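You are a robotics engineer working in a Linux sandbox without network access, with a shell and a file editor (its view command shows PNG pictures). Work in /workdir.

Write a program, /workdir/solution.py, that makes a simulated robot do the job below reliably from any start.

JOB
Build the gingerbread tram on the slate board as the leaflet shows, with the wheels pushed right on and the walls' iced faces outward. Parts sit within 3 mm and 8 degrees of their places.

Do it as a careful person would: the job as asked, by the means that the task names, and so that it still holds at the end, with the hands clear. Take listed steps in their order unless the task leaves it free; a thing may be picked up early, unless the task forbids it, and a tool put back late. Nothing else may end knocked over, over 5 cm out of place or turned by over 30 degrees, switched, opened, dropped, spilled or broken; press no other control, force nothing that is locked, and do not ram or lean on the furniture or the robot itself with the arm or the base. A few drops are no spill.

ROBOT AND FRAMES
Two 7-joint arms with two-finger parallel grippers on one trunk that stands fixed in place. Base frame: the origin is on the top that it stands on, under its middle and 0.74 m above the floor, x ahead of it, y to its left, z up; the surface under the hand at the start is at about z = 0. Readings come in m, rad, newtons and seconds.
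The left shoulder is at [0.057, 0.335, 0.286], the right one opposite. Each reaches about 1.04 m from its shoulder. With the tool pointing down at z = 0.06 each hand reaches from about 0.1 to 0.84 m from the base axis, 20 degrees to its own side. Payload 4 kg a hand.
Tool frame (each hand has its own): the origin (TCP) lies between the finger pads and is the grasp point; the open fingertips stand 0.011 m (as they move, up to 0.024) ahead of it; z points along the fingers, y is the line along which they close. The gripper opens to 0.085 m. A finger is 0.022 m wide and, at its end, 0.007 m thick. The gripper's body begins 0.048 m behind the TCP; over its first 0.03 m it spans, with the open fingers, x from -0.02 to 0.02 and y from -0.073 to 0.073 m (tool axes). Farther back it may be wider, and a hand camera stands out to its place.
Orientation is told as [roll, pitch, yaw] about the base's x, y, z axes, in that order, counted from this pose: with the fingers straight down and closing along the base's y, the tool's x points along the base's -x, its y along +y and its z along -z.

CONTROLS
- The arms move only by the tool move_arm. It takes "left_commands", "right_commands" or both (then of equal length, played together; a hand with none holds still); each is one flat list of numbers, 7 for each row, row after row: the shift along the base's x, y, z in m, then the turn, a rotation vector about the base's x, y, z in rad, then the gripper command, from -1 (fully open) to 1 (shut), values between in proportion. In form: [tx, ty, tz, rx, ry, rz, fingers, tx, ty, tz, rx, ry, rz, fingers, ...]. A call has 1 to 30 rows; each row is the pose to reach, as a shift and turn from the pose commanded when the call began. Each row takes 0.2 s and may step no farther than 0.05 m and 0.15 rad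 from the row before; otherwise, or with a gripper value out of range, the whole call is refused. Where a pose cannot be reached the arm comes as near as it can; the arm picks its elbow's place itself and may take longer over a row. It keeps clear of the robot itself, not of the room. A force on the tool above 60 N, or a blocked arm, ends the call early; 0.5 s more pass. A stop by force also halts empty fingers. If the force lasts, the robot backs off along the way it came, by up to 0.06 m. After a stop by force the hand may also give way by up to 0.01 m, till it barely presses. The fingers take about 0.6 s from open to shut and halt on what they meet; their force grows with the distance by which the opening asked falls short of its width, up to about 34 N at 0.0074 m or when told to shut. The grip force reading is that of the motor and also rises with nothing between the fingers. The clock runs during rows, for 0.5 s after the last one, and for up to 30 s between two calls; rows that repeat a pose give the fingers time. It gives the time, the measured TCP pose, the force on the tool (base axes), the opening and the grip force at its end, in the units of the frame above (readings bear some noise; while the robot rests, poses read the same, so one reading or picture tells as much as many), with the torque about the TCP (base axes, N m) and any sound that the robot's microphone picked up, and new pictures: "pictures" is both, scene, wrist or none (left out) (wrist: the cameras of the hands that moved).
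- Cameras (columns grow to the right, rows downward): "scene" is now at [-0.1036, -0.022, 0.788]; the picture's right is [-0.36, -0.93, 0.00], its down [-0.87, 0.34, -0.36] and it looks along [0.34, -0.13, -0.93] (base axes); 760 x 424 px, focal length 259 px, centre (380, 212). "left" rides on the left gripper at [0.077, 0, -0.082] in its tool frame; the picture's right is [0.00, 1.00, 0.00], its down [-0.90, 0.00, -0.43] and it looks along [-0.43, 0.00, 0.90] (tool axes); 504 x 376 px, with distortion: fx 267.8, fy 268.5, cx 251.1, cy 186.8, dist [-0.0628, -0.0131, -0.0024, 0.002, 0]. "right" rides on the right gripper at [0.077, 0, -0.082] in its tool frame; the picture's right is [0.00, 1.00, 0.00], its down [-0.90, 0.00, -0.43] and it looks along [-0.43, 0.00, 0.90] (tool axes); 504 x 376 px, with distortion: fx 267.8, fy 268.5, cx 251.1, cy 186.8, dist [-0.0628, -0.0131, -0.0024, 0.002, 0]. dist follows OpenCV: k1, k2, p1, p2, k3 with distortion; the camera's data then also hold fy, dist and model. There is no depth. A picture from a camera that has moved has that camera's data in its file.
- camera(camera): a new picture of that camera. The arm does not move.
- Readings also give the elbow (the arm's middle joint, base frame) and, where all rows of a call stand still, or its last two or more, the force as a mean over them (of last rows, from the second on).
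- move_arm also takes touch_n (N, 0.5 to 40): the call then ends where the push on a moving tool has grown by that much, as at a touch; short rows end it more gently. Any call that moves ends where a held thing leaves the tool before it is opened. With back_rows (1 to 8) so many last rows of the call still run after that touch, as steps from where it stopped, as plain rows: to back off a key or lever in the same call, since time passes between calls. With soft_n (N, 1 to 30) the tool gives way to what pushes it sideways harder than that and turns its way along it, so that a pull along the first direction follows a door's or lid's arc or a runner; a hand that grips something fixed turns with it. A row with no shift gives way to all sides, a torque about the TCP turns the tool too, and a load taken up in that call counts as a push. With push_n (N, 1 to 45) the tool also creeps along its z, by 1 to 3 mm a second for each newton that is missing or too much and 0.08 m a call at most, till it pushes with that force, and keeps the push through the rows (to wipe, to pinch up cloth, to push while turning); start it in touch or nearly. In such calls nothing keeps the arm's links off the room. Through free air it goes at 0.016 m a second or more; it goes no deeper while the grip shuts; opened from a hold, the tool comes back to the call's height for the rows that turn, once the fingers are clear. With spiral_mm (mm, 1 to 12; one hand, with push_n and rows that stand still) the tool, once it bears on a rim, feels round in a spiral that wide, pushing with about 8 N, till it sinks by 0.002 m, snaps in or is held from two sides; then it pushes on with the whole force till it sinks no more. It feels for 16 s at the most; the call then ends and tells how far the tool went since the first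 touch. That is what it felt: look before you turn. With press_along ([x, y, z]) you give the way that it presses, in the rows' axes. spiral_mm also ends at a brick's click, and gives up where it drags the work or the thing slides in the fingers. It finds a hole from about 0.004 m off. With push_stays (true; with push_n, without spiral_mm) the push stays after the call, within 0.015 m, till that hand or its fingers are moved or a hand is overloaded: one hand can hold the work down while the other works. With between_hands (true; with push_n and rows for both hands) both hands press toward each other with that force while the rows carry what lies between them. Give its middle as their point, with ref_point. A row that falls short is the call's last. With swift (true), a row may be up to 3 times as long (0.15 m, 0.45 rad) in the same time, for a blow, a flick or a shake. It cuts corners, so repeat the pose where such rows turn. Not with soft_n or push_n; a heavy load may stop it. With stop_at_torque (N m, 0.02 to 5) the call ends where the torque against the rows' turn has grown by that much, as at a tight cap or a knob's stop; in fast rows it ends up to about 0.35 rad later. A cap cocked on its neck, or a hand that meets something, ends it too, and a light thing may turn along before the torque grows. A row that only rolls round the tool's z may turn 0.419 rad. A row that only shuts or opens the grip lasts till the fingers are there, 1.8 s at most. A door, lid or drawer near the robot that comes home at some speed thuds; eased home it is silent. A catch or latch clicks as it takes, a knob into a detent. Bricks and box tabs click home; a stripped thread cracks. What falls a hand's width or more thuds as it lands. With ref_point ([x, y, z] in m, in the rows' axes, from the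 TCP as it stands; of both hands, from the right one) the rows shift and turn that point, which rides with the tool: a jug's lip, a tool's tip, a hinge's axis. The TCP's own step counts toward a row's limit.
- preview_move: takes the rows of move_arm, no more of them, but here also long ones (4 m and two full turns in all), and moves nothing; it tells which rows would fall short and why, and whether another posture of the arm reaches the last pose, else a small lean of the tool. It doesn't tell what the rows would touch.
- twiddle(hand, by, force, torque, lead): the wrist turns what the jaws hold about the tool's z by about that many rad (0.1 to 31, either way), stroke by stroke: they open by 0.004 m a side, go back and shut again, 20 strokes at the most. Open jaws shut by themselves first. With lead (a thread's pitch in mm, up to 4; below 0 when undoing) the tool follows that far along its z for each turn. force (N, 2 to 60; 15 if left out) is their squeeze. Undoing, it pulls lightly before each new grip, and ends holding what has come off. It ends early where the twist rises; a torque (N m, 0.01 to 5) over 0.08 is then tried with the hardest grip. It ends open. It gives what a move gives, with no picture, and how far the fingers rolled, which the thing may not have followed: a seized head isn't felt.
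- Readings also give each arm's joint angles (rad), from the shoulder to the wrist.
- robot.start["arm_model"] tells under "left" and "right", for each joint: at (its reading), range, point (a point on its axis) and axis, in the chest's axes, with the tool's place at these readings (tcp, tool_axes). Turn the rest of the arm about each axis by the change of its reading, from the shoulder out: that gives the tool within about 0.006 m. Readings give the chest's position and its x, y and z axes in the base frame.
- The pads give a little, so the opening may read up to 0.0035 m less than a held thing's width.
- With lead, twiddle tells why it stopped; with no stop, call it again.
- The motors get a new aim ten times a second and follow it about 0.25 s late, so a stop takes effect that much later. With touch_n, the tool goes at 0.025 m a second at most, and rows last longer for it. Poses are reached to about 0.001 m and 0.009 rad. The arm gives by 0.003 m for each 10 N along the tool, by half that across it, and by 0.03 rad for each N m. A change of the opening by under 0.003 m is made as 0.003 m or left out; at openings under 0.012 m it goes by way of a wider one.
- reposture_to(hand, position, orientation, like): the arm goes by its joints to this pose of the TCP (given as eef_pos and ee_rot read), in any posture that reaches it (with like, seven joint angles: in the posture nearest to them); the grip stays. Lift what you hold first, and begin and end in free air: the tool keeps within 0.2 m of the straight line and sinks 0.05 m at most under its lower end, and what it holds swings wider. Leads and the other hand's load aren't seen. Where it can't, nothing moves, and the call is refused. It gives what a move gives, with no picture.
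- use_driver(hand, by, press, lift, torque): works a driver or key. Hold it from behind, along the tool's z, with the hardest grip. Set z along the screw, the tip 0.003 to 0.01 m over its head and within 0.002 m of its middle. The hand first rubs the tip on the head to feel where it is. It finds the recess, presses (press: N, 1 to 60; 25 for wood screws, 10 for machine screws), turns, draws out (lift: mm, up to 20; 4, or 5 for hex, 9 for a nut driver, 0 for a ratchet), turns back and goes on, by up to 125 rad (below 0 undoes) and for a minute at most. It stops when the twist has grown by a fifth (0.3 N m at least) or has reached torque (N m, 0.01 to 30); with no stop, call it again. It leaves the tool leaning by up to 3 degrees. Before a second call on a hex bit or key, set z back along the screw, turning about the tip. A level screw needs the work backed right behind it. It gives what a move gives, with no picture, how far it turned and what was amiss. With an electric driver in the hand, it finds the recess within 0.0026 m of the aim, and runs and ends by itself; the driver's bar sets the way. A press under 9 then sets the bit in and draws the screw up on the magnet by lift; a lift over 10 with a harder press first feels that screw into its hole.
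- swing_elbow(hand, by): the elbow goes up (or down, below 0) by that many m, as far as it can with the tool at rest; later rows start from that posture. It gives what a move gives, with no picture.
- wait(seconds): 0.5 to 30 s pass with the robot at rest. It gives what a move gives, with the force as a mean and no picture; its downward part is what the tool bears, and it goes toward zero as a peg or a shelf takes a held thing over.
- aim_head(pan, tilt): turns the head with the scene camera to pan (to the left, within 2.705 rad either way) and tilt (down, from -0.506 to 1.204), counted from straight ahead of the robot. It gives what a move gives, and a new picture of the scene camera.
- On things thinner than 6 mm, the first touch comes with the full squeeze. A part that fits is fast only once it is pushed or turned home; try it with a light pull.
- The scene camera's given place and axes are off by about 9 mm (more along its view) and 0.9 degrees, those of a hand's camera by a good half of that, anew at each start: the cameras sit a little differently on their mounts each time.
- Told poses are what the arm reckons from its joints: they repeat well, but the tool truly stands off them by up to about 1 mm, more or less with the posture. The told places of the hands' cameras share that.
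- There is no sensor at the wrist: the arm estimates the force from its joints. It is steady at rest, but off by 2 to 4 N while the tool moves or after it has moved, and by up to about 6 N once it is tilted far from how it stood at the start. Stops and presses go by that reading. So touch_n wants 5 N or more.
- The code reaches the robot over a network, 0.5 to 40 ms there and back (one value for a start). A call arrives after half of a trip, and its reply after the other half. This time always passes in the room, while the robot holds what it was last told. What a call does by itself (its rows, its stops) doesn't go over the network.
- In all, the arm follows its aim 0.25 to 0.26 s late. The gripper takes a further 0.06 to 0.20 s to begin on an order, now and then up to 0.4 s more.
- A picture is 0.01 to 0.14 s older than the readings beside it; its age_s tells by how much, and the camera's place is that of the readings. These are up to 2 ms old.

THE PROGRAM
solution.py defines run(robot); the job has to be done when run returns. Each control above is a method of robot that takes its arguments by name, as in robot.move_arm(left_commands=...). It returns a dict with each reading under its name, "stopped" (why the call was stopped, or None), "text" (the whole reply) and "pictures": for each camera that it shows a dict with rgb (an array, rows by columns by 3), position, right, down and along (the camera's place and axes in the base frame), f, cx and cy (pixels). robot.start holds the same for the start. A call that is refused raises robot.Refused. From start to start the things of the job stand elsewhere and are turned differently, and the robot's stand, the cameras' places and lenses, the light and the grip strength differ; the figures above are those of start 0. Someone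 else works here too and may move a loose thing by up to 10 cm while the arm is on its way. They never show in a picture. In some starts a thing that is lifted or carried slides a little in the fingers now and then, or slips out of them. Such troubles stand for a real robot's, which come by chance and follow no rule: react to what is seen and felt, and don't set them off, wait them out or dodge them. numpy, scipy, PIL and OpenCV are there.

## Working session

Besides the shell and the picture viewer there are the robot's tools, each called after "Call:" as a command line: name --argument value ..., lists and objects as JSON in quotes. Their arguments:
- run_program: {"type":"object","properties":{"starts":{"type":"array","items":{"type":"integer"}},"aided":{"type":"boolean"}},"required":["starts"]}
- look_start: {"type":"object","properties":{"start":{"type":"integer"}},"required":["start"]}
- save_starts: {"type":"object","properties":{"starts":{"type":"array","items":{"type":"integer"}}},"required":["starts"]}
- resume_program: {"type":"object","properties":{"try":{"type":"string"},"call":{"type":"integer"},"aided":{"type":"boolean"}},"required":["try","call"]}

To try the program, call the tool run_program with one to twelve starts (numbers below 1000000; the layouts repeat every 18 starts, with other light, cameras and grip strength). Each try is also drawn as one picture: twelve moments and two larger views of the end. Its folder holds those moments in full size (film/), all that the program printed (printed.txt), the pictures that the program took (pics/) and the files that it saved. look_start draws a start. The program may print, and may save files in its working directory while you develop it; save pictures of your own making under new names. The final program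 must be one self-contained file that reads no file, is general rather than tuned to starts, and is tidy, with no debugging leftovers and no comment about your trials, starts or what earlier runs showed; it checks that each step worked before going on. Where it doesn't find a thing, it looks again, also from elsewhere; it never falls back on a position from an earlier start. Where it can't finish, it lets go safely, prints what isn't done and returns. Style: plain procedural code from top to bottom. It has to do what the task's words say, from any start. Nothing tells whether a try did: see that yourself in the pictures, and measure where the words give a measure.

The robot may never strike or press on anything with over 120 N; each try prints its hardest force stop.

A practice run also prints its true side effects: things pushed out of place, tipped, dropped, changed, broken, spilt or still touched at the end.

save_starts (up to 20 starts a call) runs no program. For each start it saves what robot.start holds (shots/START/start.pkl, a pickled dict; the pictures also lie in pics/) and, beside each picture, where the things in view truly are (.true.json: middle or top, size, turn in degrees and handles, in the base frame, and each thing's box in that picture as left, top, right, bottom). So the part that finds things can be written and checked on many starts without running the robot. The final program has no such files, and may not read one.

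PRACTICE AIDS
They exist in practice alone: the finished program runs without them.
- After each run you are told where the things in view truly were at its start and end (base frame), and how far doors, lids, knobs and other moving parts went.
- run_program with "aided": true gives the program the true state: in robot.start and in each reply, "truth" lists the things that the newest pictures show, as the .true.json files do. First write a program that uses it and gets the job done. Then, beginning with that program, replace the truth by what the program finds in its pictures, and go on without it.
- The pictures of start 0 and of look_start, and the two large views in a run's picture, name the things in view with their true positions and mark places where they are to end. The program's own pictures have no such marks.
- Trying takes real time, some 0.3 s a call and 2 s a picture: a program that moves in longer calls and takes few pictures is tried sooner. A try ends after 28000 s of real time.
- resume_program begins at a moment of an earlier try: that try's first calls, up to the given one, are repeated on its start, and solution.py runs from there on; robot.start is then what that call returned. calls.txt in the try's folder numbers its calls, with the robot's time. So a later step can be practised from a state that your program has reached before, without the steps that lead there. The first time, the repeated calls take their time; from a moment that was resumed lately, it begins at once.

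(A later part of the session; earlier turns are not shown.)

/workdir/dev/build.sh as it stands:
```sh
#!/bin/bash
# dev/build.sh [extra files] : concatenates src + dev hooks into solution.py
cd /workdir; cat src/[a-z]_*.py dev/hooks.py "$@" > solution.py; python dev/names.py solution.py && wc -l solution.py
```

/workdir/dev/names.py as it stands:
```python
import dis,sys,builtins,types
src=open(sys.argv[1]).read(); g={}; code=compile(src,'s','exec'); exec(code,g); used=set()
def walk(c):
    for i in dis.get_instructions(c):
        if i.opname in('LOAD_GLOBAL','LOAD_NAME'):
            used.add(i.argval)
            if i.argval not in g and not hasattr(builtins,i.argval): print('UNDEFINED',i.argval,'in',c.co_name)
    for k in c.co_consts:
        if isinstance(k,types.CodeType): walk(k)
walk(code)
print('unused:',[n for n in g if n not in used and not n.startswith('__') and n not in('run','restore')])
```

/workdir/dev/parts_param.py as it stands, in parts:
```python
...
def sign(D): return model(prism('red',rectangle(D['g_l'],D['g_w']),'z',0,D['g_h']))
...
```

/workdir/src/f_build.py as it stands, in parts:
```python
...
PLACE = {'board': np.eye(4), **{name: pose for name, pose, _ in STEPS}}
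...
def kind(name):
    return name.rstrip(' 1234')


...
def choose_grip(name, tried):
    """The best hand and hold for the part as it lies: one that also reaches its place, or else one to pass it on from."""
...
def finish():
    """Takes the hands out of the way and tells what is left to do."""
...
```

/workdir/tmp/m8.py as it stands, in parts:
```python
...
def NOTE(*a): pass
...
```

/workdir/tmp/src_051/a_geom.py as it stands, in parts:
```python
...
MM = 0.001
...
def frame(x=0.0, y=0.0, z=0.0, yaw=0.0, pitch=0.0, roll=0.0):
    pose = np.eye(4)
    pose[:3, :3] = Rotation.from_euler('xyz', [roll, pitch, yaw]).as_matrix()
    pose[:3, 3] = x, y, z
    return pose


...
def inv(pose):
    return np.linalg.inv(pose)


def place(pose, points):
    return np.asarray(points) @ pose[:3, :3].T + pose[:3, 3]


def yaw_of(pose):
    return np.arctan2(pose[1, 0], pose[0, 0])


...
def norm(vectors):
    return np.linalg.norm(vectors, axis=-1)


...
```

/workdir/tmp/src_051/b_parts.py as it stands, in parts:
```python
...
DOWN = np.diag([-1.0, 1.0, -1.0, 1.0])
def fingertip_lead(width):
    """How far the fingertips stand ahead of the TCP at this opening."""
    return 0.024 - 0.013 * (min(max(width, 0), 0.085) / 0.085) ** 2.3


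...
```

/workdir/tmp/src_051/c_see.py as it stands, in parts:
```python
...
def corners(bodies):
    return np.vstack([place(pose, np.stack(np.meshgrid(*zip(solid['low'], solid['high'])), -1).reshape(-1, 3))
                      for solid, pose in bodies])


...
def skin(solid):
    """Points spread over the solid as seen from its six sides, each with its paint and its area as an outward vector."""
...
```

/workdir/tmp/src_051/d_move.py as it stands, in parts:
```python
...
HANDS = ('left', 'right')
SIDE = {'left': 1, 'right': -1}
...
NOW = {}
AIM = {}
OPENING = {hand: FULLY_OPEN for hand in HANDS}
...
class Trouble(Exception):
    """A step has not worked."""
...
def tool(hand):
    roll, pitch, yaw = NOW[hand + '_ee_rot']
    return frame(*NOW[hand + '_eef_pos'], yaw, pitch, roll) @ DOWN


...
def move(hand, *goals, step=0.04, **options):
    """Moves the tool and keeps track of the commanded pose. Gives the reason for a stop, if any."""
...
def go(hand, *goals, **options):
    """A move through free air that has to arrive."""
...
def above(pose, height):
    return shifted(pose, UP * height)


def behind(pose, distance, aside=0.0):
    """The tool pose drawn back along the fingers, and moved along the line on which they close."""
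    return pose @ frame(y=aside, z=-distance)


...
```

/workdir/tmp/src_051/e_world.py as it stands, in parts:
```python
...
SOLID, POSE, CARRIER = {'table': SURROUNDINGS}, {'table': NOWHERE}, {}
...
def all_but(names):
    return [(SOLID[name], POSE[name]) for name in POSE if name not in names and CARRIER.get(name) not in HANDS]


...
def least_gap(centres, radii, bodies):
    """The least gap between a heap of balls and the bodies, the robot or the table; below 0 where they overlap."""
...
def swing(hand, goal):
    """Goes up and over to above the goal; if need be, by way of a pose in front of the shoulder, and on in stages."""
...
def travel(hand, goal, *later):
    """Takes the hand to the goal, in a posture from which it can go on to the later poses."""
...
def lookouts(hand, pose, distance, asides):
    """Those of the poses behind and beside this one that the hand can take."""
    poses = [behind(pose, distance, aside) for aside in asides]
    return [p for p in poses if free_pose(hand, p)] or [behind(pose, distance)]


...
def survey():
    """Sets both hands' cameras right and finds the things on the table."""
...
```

Call:
run_program --starts '[170,171,172,173,174,175,176,177,178,179,180,181]'

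```text
start 170: the program ran to its end; ended at 1236 s after 585 calls; force stops 0; side effects: none; picture: runs/052_start170/film.png
truly, at the start (base frame, m): slate board middle [0.397, 0.04, 0.03], turned -113.0 degrees; chocolate wheel middle [0.144, 0.268, 0.02], turned -84.0 degrees; chocolate wheel middle [0.194, 0.273, 0.02], turned -84.0 degrees; chocolate wheel middle [0.152, 0.198, 0.02], turned -84.0 degrees; chocolate wheel middle [0.201, 0.204, 0.02], turned -84.0 degrees; gingerbread floor middle [0.356, -0.278, 0.012], turned 101.0 degrees; gingerbread end wall middle [0.422, 0.403, 0.053], turned -86.0 degrees; gingerbread end wall middle [0.431, 0.283, 0.053], turned -86.0 degrees; gingerbread side wall middle [0.467, -0.27, 0.036], turned -78.0 degrees; gingerbread side wall middle [0.518, -0.259, 0.036], turned -78.0 degrees; gingerbread roof middle [0.14, -0.112, 0.01], turned -70.0 degrees; marzipan sign middle [0.241, 0.093, 0.009], turned -123.0 degrees; marzipan sign middle [0.369, -0.144, 0.009], turned -28.0 degrees; biscuit holder middle [0.427, 0.343, 0.011], turned -86.0 degrees; leaflet middle [0.675, 0.152, 0.133], turned -89.0 degrees; biscuit holder middle [0.493, -0.264, 0.01], turned -78.0 degrees
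truly, at the end (base frame, m): slate board middle [0.396, 0.041, 0.03], turned -113.0 degrees; chocolate wheel middle [0.391, 0.078, 0.03], turned 67.0 degrees; chocolate wheel middle [0.366, 0.019, 0.03], turned 67.0 degrees; gingerbread floor middle [0.396, 0.041, 0.058], turned -113.0 degrees; gingerbread end wall middle [0.424, 0.105, 0.087], turned 157.0 degrees; gingerbread end wall middle [0.37, -0.023, 0.087], turned -23.0 degrees; gingerbread side wall middle [0.375, 0.05, 0.086], turned -113.0 degrees; gingerbread side wall middle [0.418, 0.032, 0.086], turned 67.0 degrees; gingerbread roof middle [0.398, 0.041, 0.126], turned -113.0 degrees; marzipan sign middle [0.425, 0.105, 0.131], turned -23.0 degrees; marzipan sign middle [0.37, -0.023, 0.131], turned -23.0 degrees; chocolate pantograph middle [0.398, 0.04, 0.149], turned 67.0 degrees; biscuit holder middle [0.179, 0.428, 0.01], turned -98.0 degrees
Trouble with the wheel 2: the wheel 2 has shifted so far in the fingers that they are in its way
Trouble with the wheel 2: the wheel 2 has shifted so far in the fingers that they are in its way
Trouble with the roof: the roof has been moved
Trouble with the roof: the roof has been moved
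The tram is built.

start 171: the program ran to its end; ended at 1339 s after 608 calls; force stops 0; side effects: none; picture: runs/052_start171/film.png
truly, at the start (base frame, m): slate board middle [0.332, -0.037, 0.03], turned -102.0 degrees; chocolate wheel middle [0.256, 0.208, 0.02], turned -90.0 degrees; chocolate wheel middle [0.306, 0.208, 0.02], turned -90.0 degrees; chocolate wheel middle [0.256, 0.138, 0.02], turned -90.0 degrees; chocolate wheel middle [0.306, 0.138, 0.02], turned -90.0 degrees; gingerbread floor middle [0.089, -0.163, 0.012], turned -10.0 degrees; gingerbread end wall middle [0.434, 0.273, 0.053], turned -67.0 degrees; gingerbread end wall middle [0.481, 0.163, 0.053], turned -67.0 degrees; gingerbread side wall middle [0.482, -0.283, 0.036], turned -106.0 degrees; gingerbread side wall middle [0.532, -0.298, 0.036], turned -106.0 degrees; gingerbread roof middle [0.264, -0.433, 0.01], turned 25.0 degrees; marzipan sign middle [0.454, 0.059, 0.009], turned -164.0 degrees; marzipan sign middle [0.347, -0.207, 0.009], turned -15.0 degrees; chocolate pantograph middle [0.345, 0.303, 0.033], turned -84.0 degrees; biscuit holder middle [0.458, 0.218, 0.011], turned -67.0 degrees; biscuit holder middle [0.507, -0.291, 0.01], turned -106.0 degrees
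truly, at the end (base frame, m): slate board middle [0.332, -0.036, 0.03], turned -102.0 degrees; chocolate wheel middle [0.32, -0.001, 0.03], turned -102.0 degrees; chocolate wheel middle [0.306, -0.064, 0.031], turned 78.0 degrees; gingerbread floor middle [0.332, -0.037, 0.058], turned -102.0 degrees; gingerbread end wall middle [0.347, 0.031, 0.087], turned 168.0 degrees; gingerbread end wall middle [0.318, -0.105, 0.087], turned -12.0 degrees; gingerbread side wall middle [0.31, -0.032, 0.086], turned -102.0 degrees; gingerbread side wall middle [0.356, -0.042, 0.086], turned 78.0 degrees; gingerbread roof middle [0.333, -0.037, 0.126], turned 78.0 degrees; marzipan sign middle [0.319, -0.105, 0.131], turned 167.0 degrees; marzipan sign middle [0.347, 0.031, 0.131], turned 168.0 degrees; chocolate pantograph middle [0.332, -0.037, 0.149], turned 78.0 degrees
Trouble with the floor: stopped (left hand): the held thing left the tool; the commanded pose is now the measured one
Trouble with the sign 2: the sign 2 has been moved
Trouble with the sign 2: the sign 2 has been moved
Trouble with the pantograph: stopped (left hand): the held thing left the tool; the commanded pose is now the measured one
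The tram is built.

start 172: the program ran to its end; ended at 1098 s after 543 calls; force stops 0; side effects: none; picture: runs/052_start172/film.png
truly, at the start (base frame, m): slate board middle [0.39, -0.17, 0.03], turned -67.0 degrees; chocolate wheel middle [0.151, 0.072, 0.02], turned -89.0 degrees; chocolate wheel middle [0.201, 0.073, 0.02], turned -89.0 degrees; chocolate wheel middle [0.152, 0.002, 0.02], turned -89.0 degrees; chocolate wheel middle [0.202, 0.003, 0.02], turned -89.0 degrees; gingerbread floor middle [0.201, -0.522, 0.012], turned 142.0 degrees; gingerbread end wall middle [0.414, 0.201, 0.053], turned -82.0 degrees; gingerbread end wall middle [0.432, 0.082, 0.053], turned -82.0 degrees; gingerbread side wall middle [0.47, -0.414, 0.036], turned -93.0 degrees; gingerbread side wall middle [0.521, -0.417, 0.036], turned -93.0 degrees; gingerbread roof middle [0.321, -0.387, 0.01], turned 178.0 degrees; marzipan sign middle [0.113, -0.26, 0.009], turned -36.0 degrees; marzipan sign middle [0.094, -0.044, 0.009], turned -57.0 degrees; chocolate pantograph middle [0.305, 0.213, 0.033], turned -99.0 degrees; biscuit holder middle [0.496, -0.416, 0.01], turned -93.0 degrees; biscuit holder middle [0.423, 0.142, 0.011], turned -82.0 degrees
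truly, at the end (base frame, m): slate board middle [0.39, -0.17, 0.03], turned -67.0 degrees; chocolate wheel middle [0.359, -0.148, 0.03], turned -67.0 degrees; chocolate wheel middle [0.384, -0.207, 0.03], turned 113.0 degrees; gingerbread floor middle [0.39, -0.17, 0.058], turned 113.0 degrees; gingerbread end wall middle [0.363, -0.105, 0.087], turned -157.0 degrees; gingerbread end wall middle [0.417, -0.235, 0.087], turned 23.0 degrees; gingerbread side wall middle [0.369, -0.179, 0.086], turned -67.0 degrees; gingerbread side wall middle [0.412, -0.161, 0.086], turned 113.0 degrees; gingerbread roof middle [0.391, -0.17, 0.126], turned -67.0 degrees; marzipan sign middle [0.364, -0.106, 0.131], turned 23.0 degrees; marzipan sign middle [0.418, -0.235, 0.131], turned -158.0 degrees; chocolate pantograph middle [0.391, -0.17, 0.149], turned 113.0 degrees
The tram is built.

start 173: the program ran to its end; ended at 1014 s after 494 calls; force stops 0; side effects: none; picture: runs/052_start173/film.png
truly, at the start (base frame, m): slate board middle [0.341, 0.058, 0.03], turned -164.0 degrees; chocolate wheel middle [0.162, 0.277, 0.02], turned -67.0 degrees; chocolate wheel middle [0.208, 0.296, 0.02], turned -67.0 degrees; chocolate wheel middle [0.189, 0.212, 0.02], turned -67.0 degrees; chocolate wheel middle [0.235, 0.231, 0.02], turned -67.0 degrees; gingerbread floor middle [0.089, -0.165, 0.012], turned 144.0 degrees; gingerbread end wall middle [0.359, 0.331, 0.053], turned -73.0 degrees; gingerbread end wall middle [0.393, 0.216, 0.053], turned -73.0 degrees; gingerbread side wall middle [0.385, -0.187, 0.036], turned -101.0 degrees; gingerbread side wall middle [0.436, -0.197, 0.036], turned -101.0 degrees; gingerbread roof middle [0.271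, -0.208, 0.01], turned -80.0 degrees; marzipan sign middle [0.175, 0.105, 0.009], turned 21.0 degrees; marzipan sign middle [0.137, -0.05, 0.009], turned 171.0 degrees; chocolate pantograph middle [0.183, 0.386, 0.033], turned -119.0 degrees; biscuit holder middle [0.411, -0.192, 0.01], turned -101.0 degrees; biscuit holder middle [0.376, 0.273, 0.011], turned -73.0 degrees
truly, at the end (base frame, m): slate board middle [0.341, 0.058, 0.03], turned -164.0 degrees; chocolate wheel middle [0.367, 0.085, 0.03], turned 16.0 degrees; chocolate wheel middle [0.377, 0.048, 0.03], turned -164.0 degrees; chocolate wheel middle [0.305, 0.068, 0.03], turned 16.0 degrees; gingerbread floor middle [0.341, 0.058, 0.058], turned 16.0 degrees; gingerbread end wall middle [0.409, 0.077, 0.087], turned 106.0 degrees; gingerbread end wall middle [0.274, 0.039, 0.087], turned -74.0 degrees; gingerbread side wall middle [0.335, 0.081, 0.086], turned -164.0 degrees; gingerbread side wall middle [0.348, 0.036, 0.086], turned 16.0 degrees; gingerbread roof middle [0.342, 0.058, 0.126], turned -164.0 degrees; marzipan sign middle [0.41, 0.077, 0.131], turned 106.0 degrees; marzipan sign middle [0.274, 0.038, 0.131], turned 105.0 degrees; chocolate pantograph middle [0.343, 0.057, 0.149], turned -164.0 degrees; biscuit holder middle [0.184, 0.386, 0.01], turned -119.0 degrees
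The tram is built.

start 174: the program ran to its end; ended at 1051 s after 520 calls; force stops 0; side effects: none; picture: runs/052_start174/film.png
truly, at the start (base frame, m): slate board middle [0.346, -0.066, 0.03], turned -86.0 degrees; chocolate wheel middle [0.265, 0.214, 0.02], turned -103.0 degrees; chocolate wheel middle [0.313, 0.203, 0.02], turned -103.0 degrees; chocolate wheel middle [0.249, 0.146, 0.02], turned -103.0 degrees; chocolate wheel middle [0.298, 0.134, 0.02], turned -103.0 degrees; gingerbread floor middle [0.16, -0.04, 0.012], turned -76.0 degrees; gingerbread end wall middle [0.416, 0.289, 0.053], turned -54.0 degrees; gingerbread end wall middle [0.488, 0.192, 0.053], turned -54.0 degrees; gingerbread side wall middle [0.478, -0.286, 0.036], turned -76.0 degrees; gingerbread side wall middle [0.529, -0.273, 0.036], turned -76.0 degrees; gingerbread roof middle [0.348, -0.329, 0.01], turned -88.0 degrees; marzipan sign middle [0.175, 0.09, 0.009], turned 111.0 degrees; marzipan sign middle [0.479, -0.109, 0.009], turned 136.0 degrees; chocolate pantograph middle [0.313, 0.335, 0.033], turned -120.0 degrees; biscuit holder middle [0.452, 0.241, 0.011], turned -54.0 degrees; biscuit holder middle [0.281, 0.174, 0.006], turned -103.0 degrees
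truly, at the end (base frame, m): slate board middle [0.346, -0.066, 0.03], turned -86.0 degrees; gingerbread floor middle [0.346, -0.066, 0.058], turned 94.0 degrees; gingerbread end wall middle [0.341, 0.003, 0.087], turned -175.0 degrees; gingerbread end wall middle [0.352, -0.136, 0.087], turned 4.0 degrees; gingerbread side wall middle [0.323, -0.068, 0.086], turned -86.0 degrees; gingerbread side wall middle [0.37, -0.064, 0.086], turned 94.0 degrees; gingerbread roof middle [0.347, -0.067, 0.126], turned -86.0 degrees; marzipan sign middle [0.352, -0.136, 0.131], turned 4.0 degrees; marzipan sign middle [0.341, 0.002, 0.131], turned -175.0 degrees; chocolate pantograph middle [0.347, -0.067, 0.149], turned -85.0 degrees; toothpick cup middle [0.26, 0.845, 0.031], turned -90.0 degrees; biscuit holder middle [0.313, 0.335, 0.01], turned -120.0 degrees
Trouble with the sign 1: the sign 1 has been moved
Trouble with the sign 1: the sign 1 has been moved
The tram is built.

start 175: the program ran to its end; ended at 1229 s after 590 calls; force stops 0; side effects: none; picture: runs/052_start175/film.png
truly, at the start (base frame, m): slate board middle [0.306, -0.071, 0.03], turned -82.0 degrees; chocolate wheel middle [0.253, 0.209, 0.02], turned -106.0 degrees; chocolate wheel middle [0.301, 0.195, 0.02], turned -106.0 degrees; chocolate wheel middle [0.234, 0.141, 0.02], turned -106.0 degrees; chocolate wheel middle [0.282, 0.128, 0.02], turned -106.0 degrees; gingerbread floor middle [0.306, -0.326, 0.012], turned 27.0 degrees; gingerbread end wall middle [0.476, 0.248, 0.053], turned -115.0 degrees; gingerbread end wall middle [0.426, 0.139, 0.053], turned -115.0 degrees; gingerbread side wall middle [0.478, -0.34, 0.036], turned -87.0 degrees; gingerbread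 side wall middle [0.53, -0.337, 0.036], turned -87.0 degrees; gingerbread roof middle [0.491, -0.126, 0.01], turned 90.0 degrees; marzipan sign middle [0.495, -0.002, 0.009], turned -174.0 degrees; chocolate pantograph middle [0.341, 0.296, 0.033], turned -62.0 degrees; biscuit holder middle [0.451, 0.193, 0.011], turned -115.0 degrees; biscuit holder middle [0.504, -0.338, 0.01], turned -87.0 degrees; biscuit holder middle [0.341, 0.296, 0.01], turned -62.0 degrees
truly, at the end (base frame, m): slate board middle [0.306, -0.071, 0.03], turned -82.0 degrees; gingerbread floor middle [0.306, -0.071, 0.058], turned 99.0 degrees; gingerbread end wall middle [0.296, -0.002, 0.087], turned -171.0 degrees; gingerbread end wall middle [0.316, -0.14, 0.087], turned 8.0 degrees; gingerbread side wall middle [0.284, -0.074, 0.086], turned -82.0 degrees; gingerbread side wall middle [0.329, -0.067, 0.086], turned 98.0 degrees; gingerbread roof middle [0.307, -0.071, 0.126], turned -82.0 degrees; marzipan sign middle [0.317, -0.14, 0.131], turned -172.0 degrees; marzipan sign middle [0.296, -0.002, 0.131], turned 9.0 degrees; chocolate pantograph middle [0.307, -0.071, 0.149], turned 98.0 degrees
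Trouble with the sign 2: the sign 2 has been moved
Trouble with the sign 2: the sign 2 has been moved
The tram is built.

start 176: the program ran to its end; ended at 1425 s after 618 calls; force stops 0; side effects: none; picture: runs/052_start176/film.png
truly, at the start (base frame, m): slate board middle [0.301, 0.105, 0.03], turned -89.0 degrees; chocolate wheel middle [0.276, 0.364, 0.02], turned -99.0 degrees; chocolate wheel middle [0.326, 0.356, 0.02], turned -99.0 degrees; chocolate wheel middle [0.266, 0.294, 0.02], turned -99.0 degrees; chocolate wheel middle [0.315, 0.287, 0.02], turned -99.0 degrees; gingerbread floor middle [0.09, -0.174, 0.012], turned 164.0 degrees; gingerbread end wall middle [0.451, 0.306, 0.053], turned -100.0 degrees; gingerbread end wall middle [0.431, 0.187, 0.053], turned -100.0 degrees; gingerbread side wall middle [0.405, -0.206, 0.036], turned -106.0 degrees; gingerbread side wall middle [0.455, -0.22, 0.036], turned -106.0 degrees; gingerbread roof middle [0.282, -0.127, 0.01], turned -100.0 degrees; marzipan sign middle [0.169, 0.095, 0.009], turned 117.0 degrees; marzipan sign middle [0.402, -0.018, 0.009], turned 54.0 degrees; chocolate pantograph middle [0.255, 0.485, 0.033], turned -101.0 degrees; biscuit holder middle [0.43, -0.213, 0.01], turned -106.0 degrees; biscuit holder middle [0.441, 0.246, 0.011], turned -100.0 degrees
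truly, at the end (base frame, m): slate board middle [0.301, 0.105, 0.03], turned -89.0 degrees; chocolate wheel middle [0.281, 0.137, 0.03], turned 91.0 degrees; gingerbread floor middle [0.301, 0.105, 0.058], turned 91.0 degrees; gingerbread end wall middle [0.301, 0.175, 0.087], turned -179.0 degrees; gingerbread end wall middle [0.303, 0.035, 0.087], turned 1.0 degrees; gingerbread side wall middle [0.279, 0.105, 0.086], turned -89.0 degrees; gingerbread side wall middle [0.325, 0.106, 0.086], turned 91.0 degrees; gingerbread roof middle [0.302, 0.105, 0.126], turned 91.0 degrees; marzipan sign middle [0.301, 0.175, 0.131], turned 1.0 degrees; marzipan sign middle [0.303, 0.036, 0.131], turned 1.0 degrees; chocolate pantograph middle [0.303, 0.105, 0.149], turned 90.0 degrees; biscuit holder middle [0.255, 0.486, 0.01], turned -101.0 degrees
Trouble with the floor: the floor has been moved
Trouble with the floor: the floor has been moved
Trouble with the floor: the right arm cannot get there
Trouble with the floor: the right arm cannot get there
The tram is built.

start 177: the program ran to its end; ended at 1130 s after 559 calls; force stops 0; side effects: none; picture: runs/052_start177/film.png
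truly, at the start (base frame, m): slate board middle [0.362, -0.038, 0.03], turned -85.0 degrees; chocolate wheel middle [0.25, 0.225, 0.02], turned -120.0 degrees; chocolate wheel middle [0.293, 0.2, 0.02], turned -120.0 degrees; chocolate wheel middle [0.215, 0.164, 0.02], turned -120.0 degrees; chocolate wheel middle [0.259, 0.14, 0.02], turned -120.0 degrees; gingerbread floor middle [0.184, -0.136, 0.012], turned -112.0 degrees; gingerbread end wall middle [0.401, 0.283, 0.053], turned -64.0 degrees; gingerbread end wall middle [0.455, 0.176, 0.053], turned -64.0 degrees; gingerbread side wall middle [0.444, -0.32, 0.036], turned -105.0 degrees; gingerbread side wall middle [0.495, -0.333, 0.036], turned -105.0 degrees; gingerbread roof middle [0.325, -0.331, 0.01], turned -100.0 degrees; marzipan sign middle [0.174, 0.004, 0.009], turned 34.0 degrees; marzipan sign middle [0.471, -0.089, 0.009], turned 51.0 degrees; chocolate pantograph middle [0.307, 0.343, 0.033], turned -58.0 degrees; biscuit holder middle [0.47, -0.326, 0.01], turned -105.0 degrees; biscuit holder middle [0.428, 0.229, 0.011], turned -64.0 degrees
truly, at the end (base frame, m): slate board middle [0.361, -0.038, 0.03], turned -85.0 degrees; chocolate wheel middle [0.339, -0.008, 0.03], turned 95.0 degrees; chocolate wheel middle [0.344, -0.072, 0.03], turned -85.0 degrees; gingerbread floor middle [0.362, -0.039, 0.058], turned 95.0 degrees; gingerbread end wall middle [0.356, 0.031, 0.087], turned -175.0 degrees; gingerbread end wall middle [0.367, -0.109, 0.087], turned 4.0 degrees; gingerbread side wall middle [0.339, -0.041, 0.086], turned -85.0 degrees; gingerbread side wall middle [0.384, -0.037, 0.086], turned 95.0 degrees; gingerbread roof middle [0.362, -0.039, 0.126], turned 95.0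 degrees; marzipan sign middle [0.356, 0.03, 0.131], turned -175.0 degrees; marzipan sign middle [0.367, -0.109, 0.131], turned 4.0 degrees; chocolate pantograph middle [0.362, -0.039, 0.149], turned -85.0 degrees; biscuit holder middle [0.307, 0.343, 0.01], turned -59.0 degrees
Trouble with the floor: the floor has been moved
Trouble with the floor: the floor has been moved
The tram is built.

start 178: the program ran to its end; ended at 1116 s after 529 calls; force stops 0; side effects: none; picture: runs/052_start178/film.png
truly, at the start (base frame, m): slate board middle [0.433, 0.042, 0.03], turned -1.0 degrees; chocolate wheel middle [0.26, 0.31, 0.02], turned -90.0 degrees; chocolate wheel middle [0.31, 0.31, 0.02], turned -90.0 degrees; chocolate wheel middle [0.26, 0.24, 0.02], turned -90.0 degrees; chocolate wheel middle [0.31, 0.24, 0.02], turned -90.0 degrees; gingerbread floor middle [0.224, -0.104, 0.012], turned -95.0 degrees; gingerbread end wall middle [0.449, 0.279, 0.053], turned -121.0 degrees; gingerbread end wall middle [0.388, 0.176, 0.053], turned -121.0 degrees; gingerbread side wall middle [0.475, -0.158, 0.036], turned -79.0 degrees; gingerbread side wall middle [0.526, -0.149, 0.036], turned -79.0 degrees; gingerbread roof middle [0.364, -0.342, 0.01], turned 88.0 degrees; marzipan sign middle [0.245, 0.121, 0.009], turned -19.0 degrees; chocolate pantograph middle [0.208, 0.419, 0.033], turned -114.0 degrees; biscuit holder middle [0.5, -0.154, 0.01], turned -79.0 degrees; biscuit holder middle [0.418, 0.228, 0.011], turned -121.0 degrees; leaflet middle [0.694, 0.014, 0.133], turned -90.0 degrees
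truly, at the end (base frame, m): slate board middle [0.433, 0.041, 0.03], turned 0.0 degrees; chocolate wheel middle [0.465, 0.061, 0.03], turned 180.0 degrees; chocolate wheel middle [0.464, 0.022, 0.03], turned 180.0 degrees; chocolate wheel middle [0.401, 0.061, 0.03], turned 180.0 degrees; chocolate wheel middle [0.4, 0.022, 0.03], turned 180.0 degrees; gingerbread floor middle [0.432, 0.041, 0.058], turned 179.0 degrees; gingerbread end wall middle [0.502, 0.041, 0.087], turned 89.0 degrees; gingerbread end wall middle [0.362, 0.043, 0.087], turned -91.0 degrees; gingerbread side wall middle [0.432, 0.065, 0.086], turned 179.0 degrees; gingerbread side wall middle [0.432, 0.019, 0.086], turned -1.0 degrees; gingerbread roof middle [0.432, 0.042, 0.126], turned -1.0 degrees; marzipan sign middle [0.502, 0.041, 0.131], turned -91.0 degrees; marzipan sign middle [0.362, 0.043, 0.131], turned 90.0 degrees; chocolate pantograph middle [0.432, 0.042, 0.149], turned 179.0 degrees; biscuit holder middle [0.208, 0.419, 0.01], turned -114.0 degrees
The tram is built.

start 179: the program ran to its end; ended at 1009 s after 502 calls; force stops 0; side effects: none; picture: runs/052_start179/film.png
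truly, at the start (base frame, m): slate board middle [0.387, 0.065, 0.03], turned -24.0 degrees; chocolate wheel middle [0.184, 0.305, 0.02], turned -99.0 degrees; chocolate wheel middle [0.234, 0.297, 0.02], turned -99.0 degrees; chocolate wheel middle [0.173, 0.236, 0.02], turned -99.0 degrees; chocolate wheel middle [0.222, 0.228, 0.02], turned -99.0 degrees; gingerbread floor middle [0.1, -0.133, 0.012], turned -147.0 degrees; gingerbread end wall middle [0.399, 0.368, 0.053], turned -71.0 degrees; gingerbread end wall middle [0.438, 0.254, 0.053], turned -71.0 degrees; gingerbread side wall middle [0.461, -0.251, 0.036], turned -105.0 degrees; gingerbread side wall middle [0.511, -0.265, 0.036], turned -105.0 degrees; gingerbread roof middle [0.367, -0.218, 0.01], turned -95.0 degrees; marzipan sign middle [0.177, 0.02, 0.009], turned 114.0 degrees; marzipan sign middle [0.543, -0.117, 0.009], turned -99.0 degrees; chocolate pantograph middle [0.411, 0.46, 0.033], turned -95.0 degrees; biscuit holder middle [0.418, 0.311, 0.011], turned -71.0 degrees; biscuit holder middle [0.486, -0.258, 0.01], turned -105.0 degrees
truly, at the end (base frame, m): slate board middle [0.387, 0.064, 0.03], turned -24.0 degrees; chocolate wheel middle [0.408, 0.033, 0.03], turned 156.0 degrees; gingerbread floor middle [0.387, 0.064, 0.058], turned -24.0 degrees; gingerbread end wall middle [0.324, 0.092, 0.087], turned -114.0 degrees; gingerbread end wall middle [0.452, 0.037, 0.087], turned 66.0 degrees; gingerbread side wall middle [0.379, 0.043, 0.086], turned -24.0 degrees; gingerbread side wall middle [0.397, 0.085, 0.086], turned 157.0 degrees; gingerbread roof middle [0.388, 0.065, 0.126], turned -24.0 degrees; marzipan sign middle [0.324, 0.092, 0.131], turned -114.0 degrees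; marzipan sign middle [0.452, 0.037, 0.131], turned 66.0 degrees; chocolate pantograph middle [0.388, 0.065, 0.149], turned 156.0 degrees; biscuit holder middle [0.413, 0.46, 0.01], turned -95.0 degrees
The tram is built.

start 180: the program ran to its end; ended at 1105 s after 550 calls; force stops 0; side effects: none; picture: runs/052_start180/film.png
truly, at the start (base frame, m): slate board middle [0.375, -0.054, 0.03], turned -84.0 degrees; chocolate wheel middle [0.173, 0.218, 0.02], turned -123.0 degrees; chocolate wheel middle [0.215, 0.191, 0.02], turned -123.0 degrees; chocolate wheel middle [0.135, 0.16, 0.02], turned -123.0 degrees; chocolate wheel middle [0.177, 0.132, 0.02], turned -123.0 degrees; gingerbread floor middle [0.234, -0.25, 0.012], turned -170.0 degrees; gingerbread end wall middle [0.393, 0.294, 0.053], turned -87.0 degrees; gingerbread end wall middle [0.399, 0.174, 0.053], turned -87.0 degrees; gingerbread side wall middle [0.481, -0.315, 0.036], turned -107.0 degrees; gingerbread side wall middle [0.53, -0.33, 0.036], turned -107.0 degrees; gingerbread roof middle [0.384, -0.282, 0.01], turned -88.0 degrees; marzipan sign middle [0.468, 0.118, 0.009], turned 36.0 degrees; marzipan sign middle [0.231, -0.061, 0.009], turned -65.0 degrees; chocolate pantograph middle [0.316, 0.2, 0.033], turned -107.0 degrees; biscuit holder middle [0.505, -0.323, 0.01], turned -107.0 degrees; biscuit holder middle [0.396, 0.234, 0.011], turned -87.0 degrees
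truly, at the end (base frame, m): slate board middle [0.375, -0.054, 0.03], turned -84.0 degrees; chocolate wheel middle [0.352, -0.024, 0.03], turned 96.0 degrees; chocolate wheel middle [0.359, -0.088, 0.03], turned -84.0 degrees; gingerbread floor middle [0.375, -0.054, 0.058], turned 96.0 degrees; gingerbread end wall middle [0.383, -0.123, 0.087], turned 6.0 degrees; gingerbread end wall middle [0.368, 0.016, 0.087], turned -174.0 degrees; gingerbread side wall middle [0.353, -0.056, 0.086], turned -84.0 degrees; gingerbread side wall middle [0.399, -0.051, 0.086], turned 96.0 degrees; gingerbread roof middle [0.376, -0.054, 0.126], turned 96.0 degrees; marzipan sign middle [0.383, -0.123, 0.131], turned -174.0 degrees; marzipan sign middle [0.368, 0.016, 0.131], turned -174.0 degrees; chocolate pantograph middle [0.376, -0.054, 0.149], turned -84.0 degrees
Trouble with the end wall 1: the end wall 1 has its iced face the other way
Trouble with the end wall 2: the end wall 2 has its iced face the other way
The tram is built.

start 181: the program ran to its end; ended at 1082 s after 537 calls; force stops 0; side effects: none; picture: runs/052_start181/film.png
truly, at the start (base frame, m): slate board middle [0.379, 0.061, 0.03], turned -88.0 degrees; chocolate wheel middle [0.177, 0.246, 0.02], turned -103.0 degrees; chocolate wheel middle [0.226, 0.235, 0.02], turned -103.0 degrees; chocolate wheel middle [0.161, 0.178, 0.02], turned -103.0 degrees; chocolate wheel middle [0.21, 0.167, 0.02], turned -103.0 degrees; gingerbread floor middle [0.11, -0.084, 0.012], turned -80.0 degrees; gingerbread end wall middle [0.428, 0.363, 0.053], turned -104.0 degrees; gingerbread end wall middle [0.399, 0.246, 0.053], turned -104.0 degrees; gingerbread side wall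 middle [0.463, -0.245, 0.036], turned -77.0 degrees; gingerbread side wall middle [0.514, -0.233, 0.036], turned -77.0 degrees; gingerbread roof middle [0.31, -0.245, 0.01], turned -155.0 degrees; marzipan sign middle [0.277, -0.003, 0.009], turned -68.0 degrees; marzipan sign middle [0.197, 0.087, 0.009], turned -179.0 degrees; chocolate pantograph middle [0.232, 0.364, 0.033], turned -115.0 degrees; biscuit holder middle [0.414, 0.305, 0.011], turned -104.0 degrees; biscuit holder middle [0.488, -0.239, 0.01], turned -77.0 degrees
truly, at the end (base frame, m): slate board middle [0.379, 0.061, 0.03], turned -89.0 degrees; chocolate wheel middle [0.359, 0.092, 0.03], turned 91.0 degrees; chocolate wheel middle [0.398, 0.093, 0.031], turned -89.0 degrees; chocolate wheel middle [0.361, 0.028, 0.03], turned -89.0 degrees; chocolate wheel middle [0.4, 0.029, 0.03], turned 91.0 degrees; gingerbread floor middle [0.379, 0.06, 0.058], turned 92.0 degrees; gingerbread end wall middle [0.378, 0.13, 0.087], turned -178.0 degrees; gingerbread end wall middle [0.382, -0.01, 0.087], turned 2.0 degrees; gingerbread side wall middle [0.355, 0.059, 0.086], turned -88.0 degrees; gingerbread side wall middle [0.403, 0.061, 0.086], turned 92.0 degrees; gingerbread roof middle [0.38, 0.06, 0.126], turned -88.0 degrees; marzipan sign middle [0.382, -0.009, 0.131], turned -178.0 degrees; marzipan sign middle [0.378, 0.13, 0.131], turned -178.0 degrees; chocolate pantograph middle [0.38, 0.06, 0.149], turned 91.0 degrees; biscuit holder middle [0.232, 0.364, 0.01], turned -115.0 degrees
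Trouble with the sign 2: the sign 2 has been moved
Trouble with the sign 2: the sign 2 has been moved
The tram is built.
```

```bash
cd /workdir; cp solution.py tmp/solution_052.py
head -5 runs/052_start176/calls.txt; grep -n -i "refus\|preview" runs/052_start176/calls.txt | head -30 | cut -c1-200; ls runs/052_start176/pics | wc -l
```

```text
1 11.1 s reposture_to
2 21.6 s reposture_to
3 22.7 s aim_head
4 39.8 s reposture_to
5 39.8 s preview_move
5:5 39.8 s preview_move
9:9 55.5 s preview_move
12:12 72.0 s preview_move
17:17 81.3 s preview_move
22:22 90.2 s preview_move
28:28 102.6 s preview_move
31:31 117.8 s preview_move
36:36 125.6 s preview_move
41:41 135.2 s preview_move
48:48 154.3 s preview_move
52:52 171.8 s preview_move
57:57 198.6 s preview_move
61:61 233.8 s preview_move
73:73 255.2 s preview_move
75:75 264.7 s preview_move
84:84 284.2 s preview_move
104:104 319.8 s preview_move
115:115 342.2 s preview_move
138:138 382.5 s preview_move
149:149 398.7 s preview_move
173:173 438.1 s preview_move
184:184 453.6 s preview_move
207:207 490.1 s preview_move
216:216 519.6 s preview_move
224:224 573.5 s preview_move
226:226 576.5 s preview_move
228:228 579.4 s preview_move
233:233 598.1 s preview_move
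242:242 635.8 s preview_move
248:248 650.9 s preview_move
316
```

View /workdir/runs/052_start176/film.png

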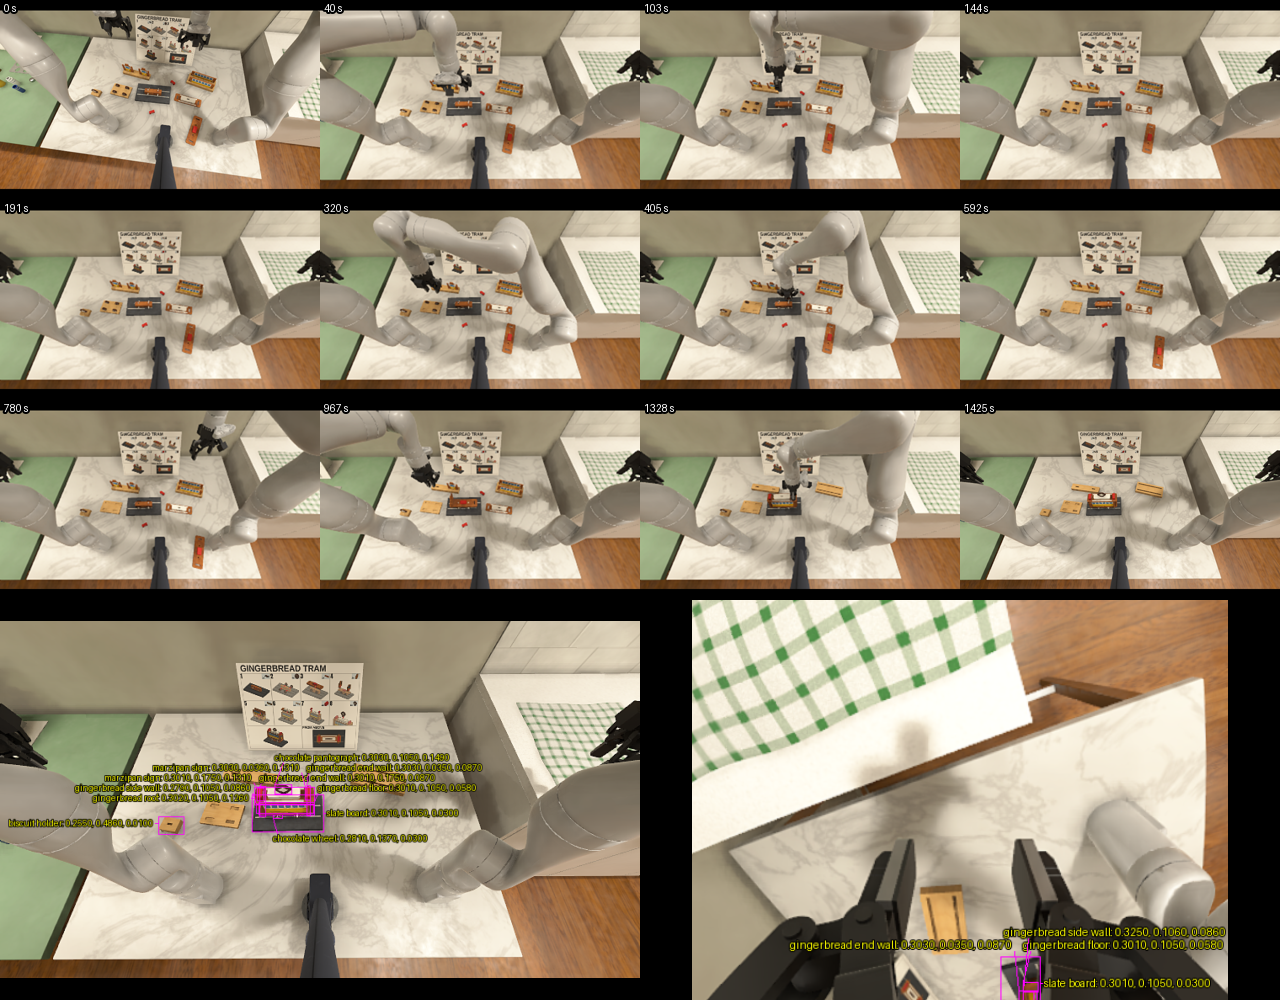

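```bash
cd /workdir; cat > dev/x8.py <<'E'

# ---- dev harness: dry reaches for a ghost part that lies near the robot's feet
def dry_pick(name, grip):
    hand, hold = grip['hand'], grip['turn'] @ grip['hold']
    hover = fingertip_lead(grip['opening']) + 8 * MM - corners([(SOLID[name], inv(hold))])[:, 2].min()
    OPENING[hand] = grip['opening']
    planned = POSE[name] @ hold
    aside = 0.06 * np.sign(planned[:3, 1] @ POSE[name][:3, 1] + 0.5)
    STAGE[0] = 'travel'
    travel(hand, lookouts(hand, planned, 0.08, (aside, -aside))[0], planned)
    STAGE[0] = 'hover'
    go(hand, behind(planned, max(hover, 0.07)), behind(planned, hover))
    STAGE[0] = 'down'
    move(hand, planned, step=0.02, touch_n=10)
    if norm((tool(hand) - planned)[:3, 3]) > 3 * MM: raise Trouble('short of the part ' + str(NOW['stopped']))
    STAGE[0] = 'lift'
    go(hand, above(AIM[hand], 0.025))
    STAGE[0] = 'away'
    swing(hand, frame(0.3, SIDE[hand] * 0.1, 0.3) @ DOWN)
STAGE = ['']
def run(robot):
    NOW.update(robot.start, robot=robot)
    AIM.update({hand: tool(hand) for hand in HANDS})
    survey()
    rng = np.random.default_rng(int(abs(NOW['left_eef_pos'][0] * 1e4 + POSE['board'][0, 3] * 1e7)))
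    t0 = time.time()
    while time.time() - t0 < 600:
        base = rng.choice(['floor', 'sign 1', 'sign 1', 'floor', 'roof']); name = kind(base) + ' 4'
        SOLID[name], PLACE[name] = SOLID[base], PLACE[base]
        pose = frame(rng.uniform(-0.06, 0.1), rng.choice([-1, 1]) * rng.uniform(0.03, 0.27), 0, rng.uniform(0, np.pi))
        pts = place(pose, skin(SOLID[name])[0]); pts = pts[pts[:, 2] > 0.005]
        if least_gap(pts, np.zeros(len(pts)), all_but([name])) < 0.004 or least_gap(above(np.eye(4), 0)[:1, :3] * 0 + pose[:3, 3] + [0, 0, 0.06], np.zeros(1), []) < 0.009: continue
        POSE[name], tried, res = pose, [], 'FAIL'
        for k in range(6):
            grip = choose_grip(name, tried)
            if not grip: res = 'NOGRIP'; break
            try:
                dry_pick(name, grip); res = 'OK'; break
            except Trouble as t:
                NOTE('TROUBLE', STAGE[0], t, NOW[grip['hand'] + '_joint angles']); tried.append(grip['key'])
        NOTE('RESULT', res, len(tried), name, pose[:2, 3] / MM, np.degrees(yaw_of(pose)), grip and (grip['key'], grip['final']))
        del POSE[name]
    finish()
E
dev/build.sh dev/x8.py
```

```text
unused: []
1968 solution.py
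```

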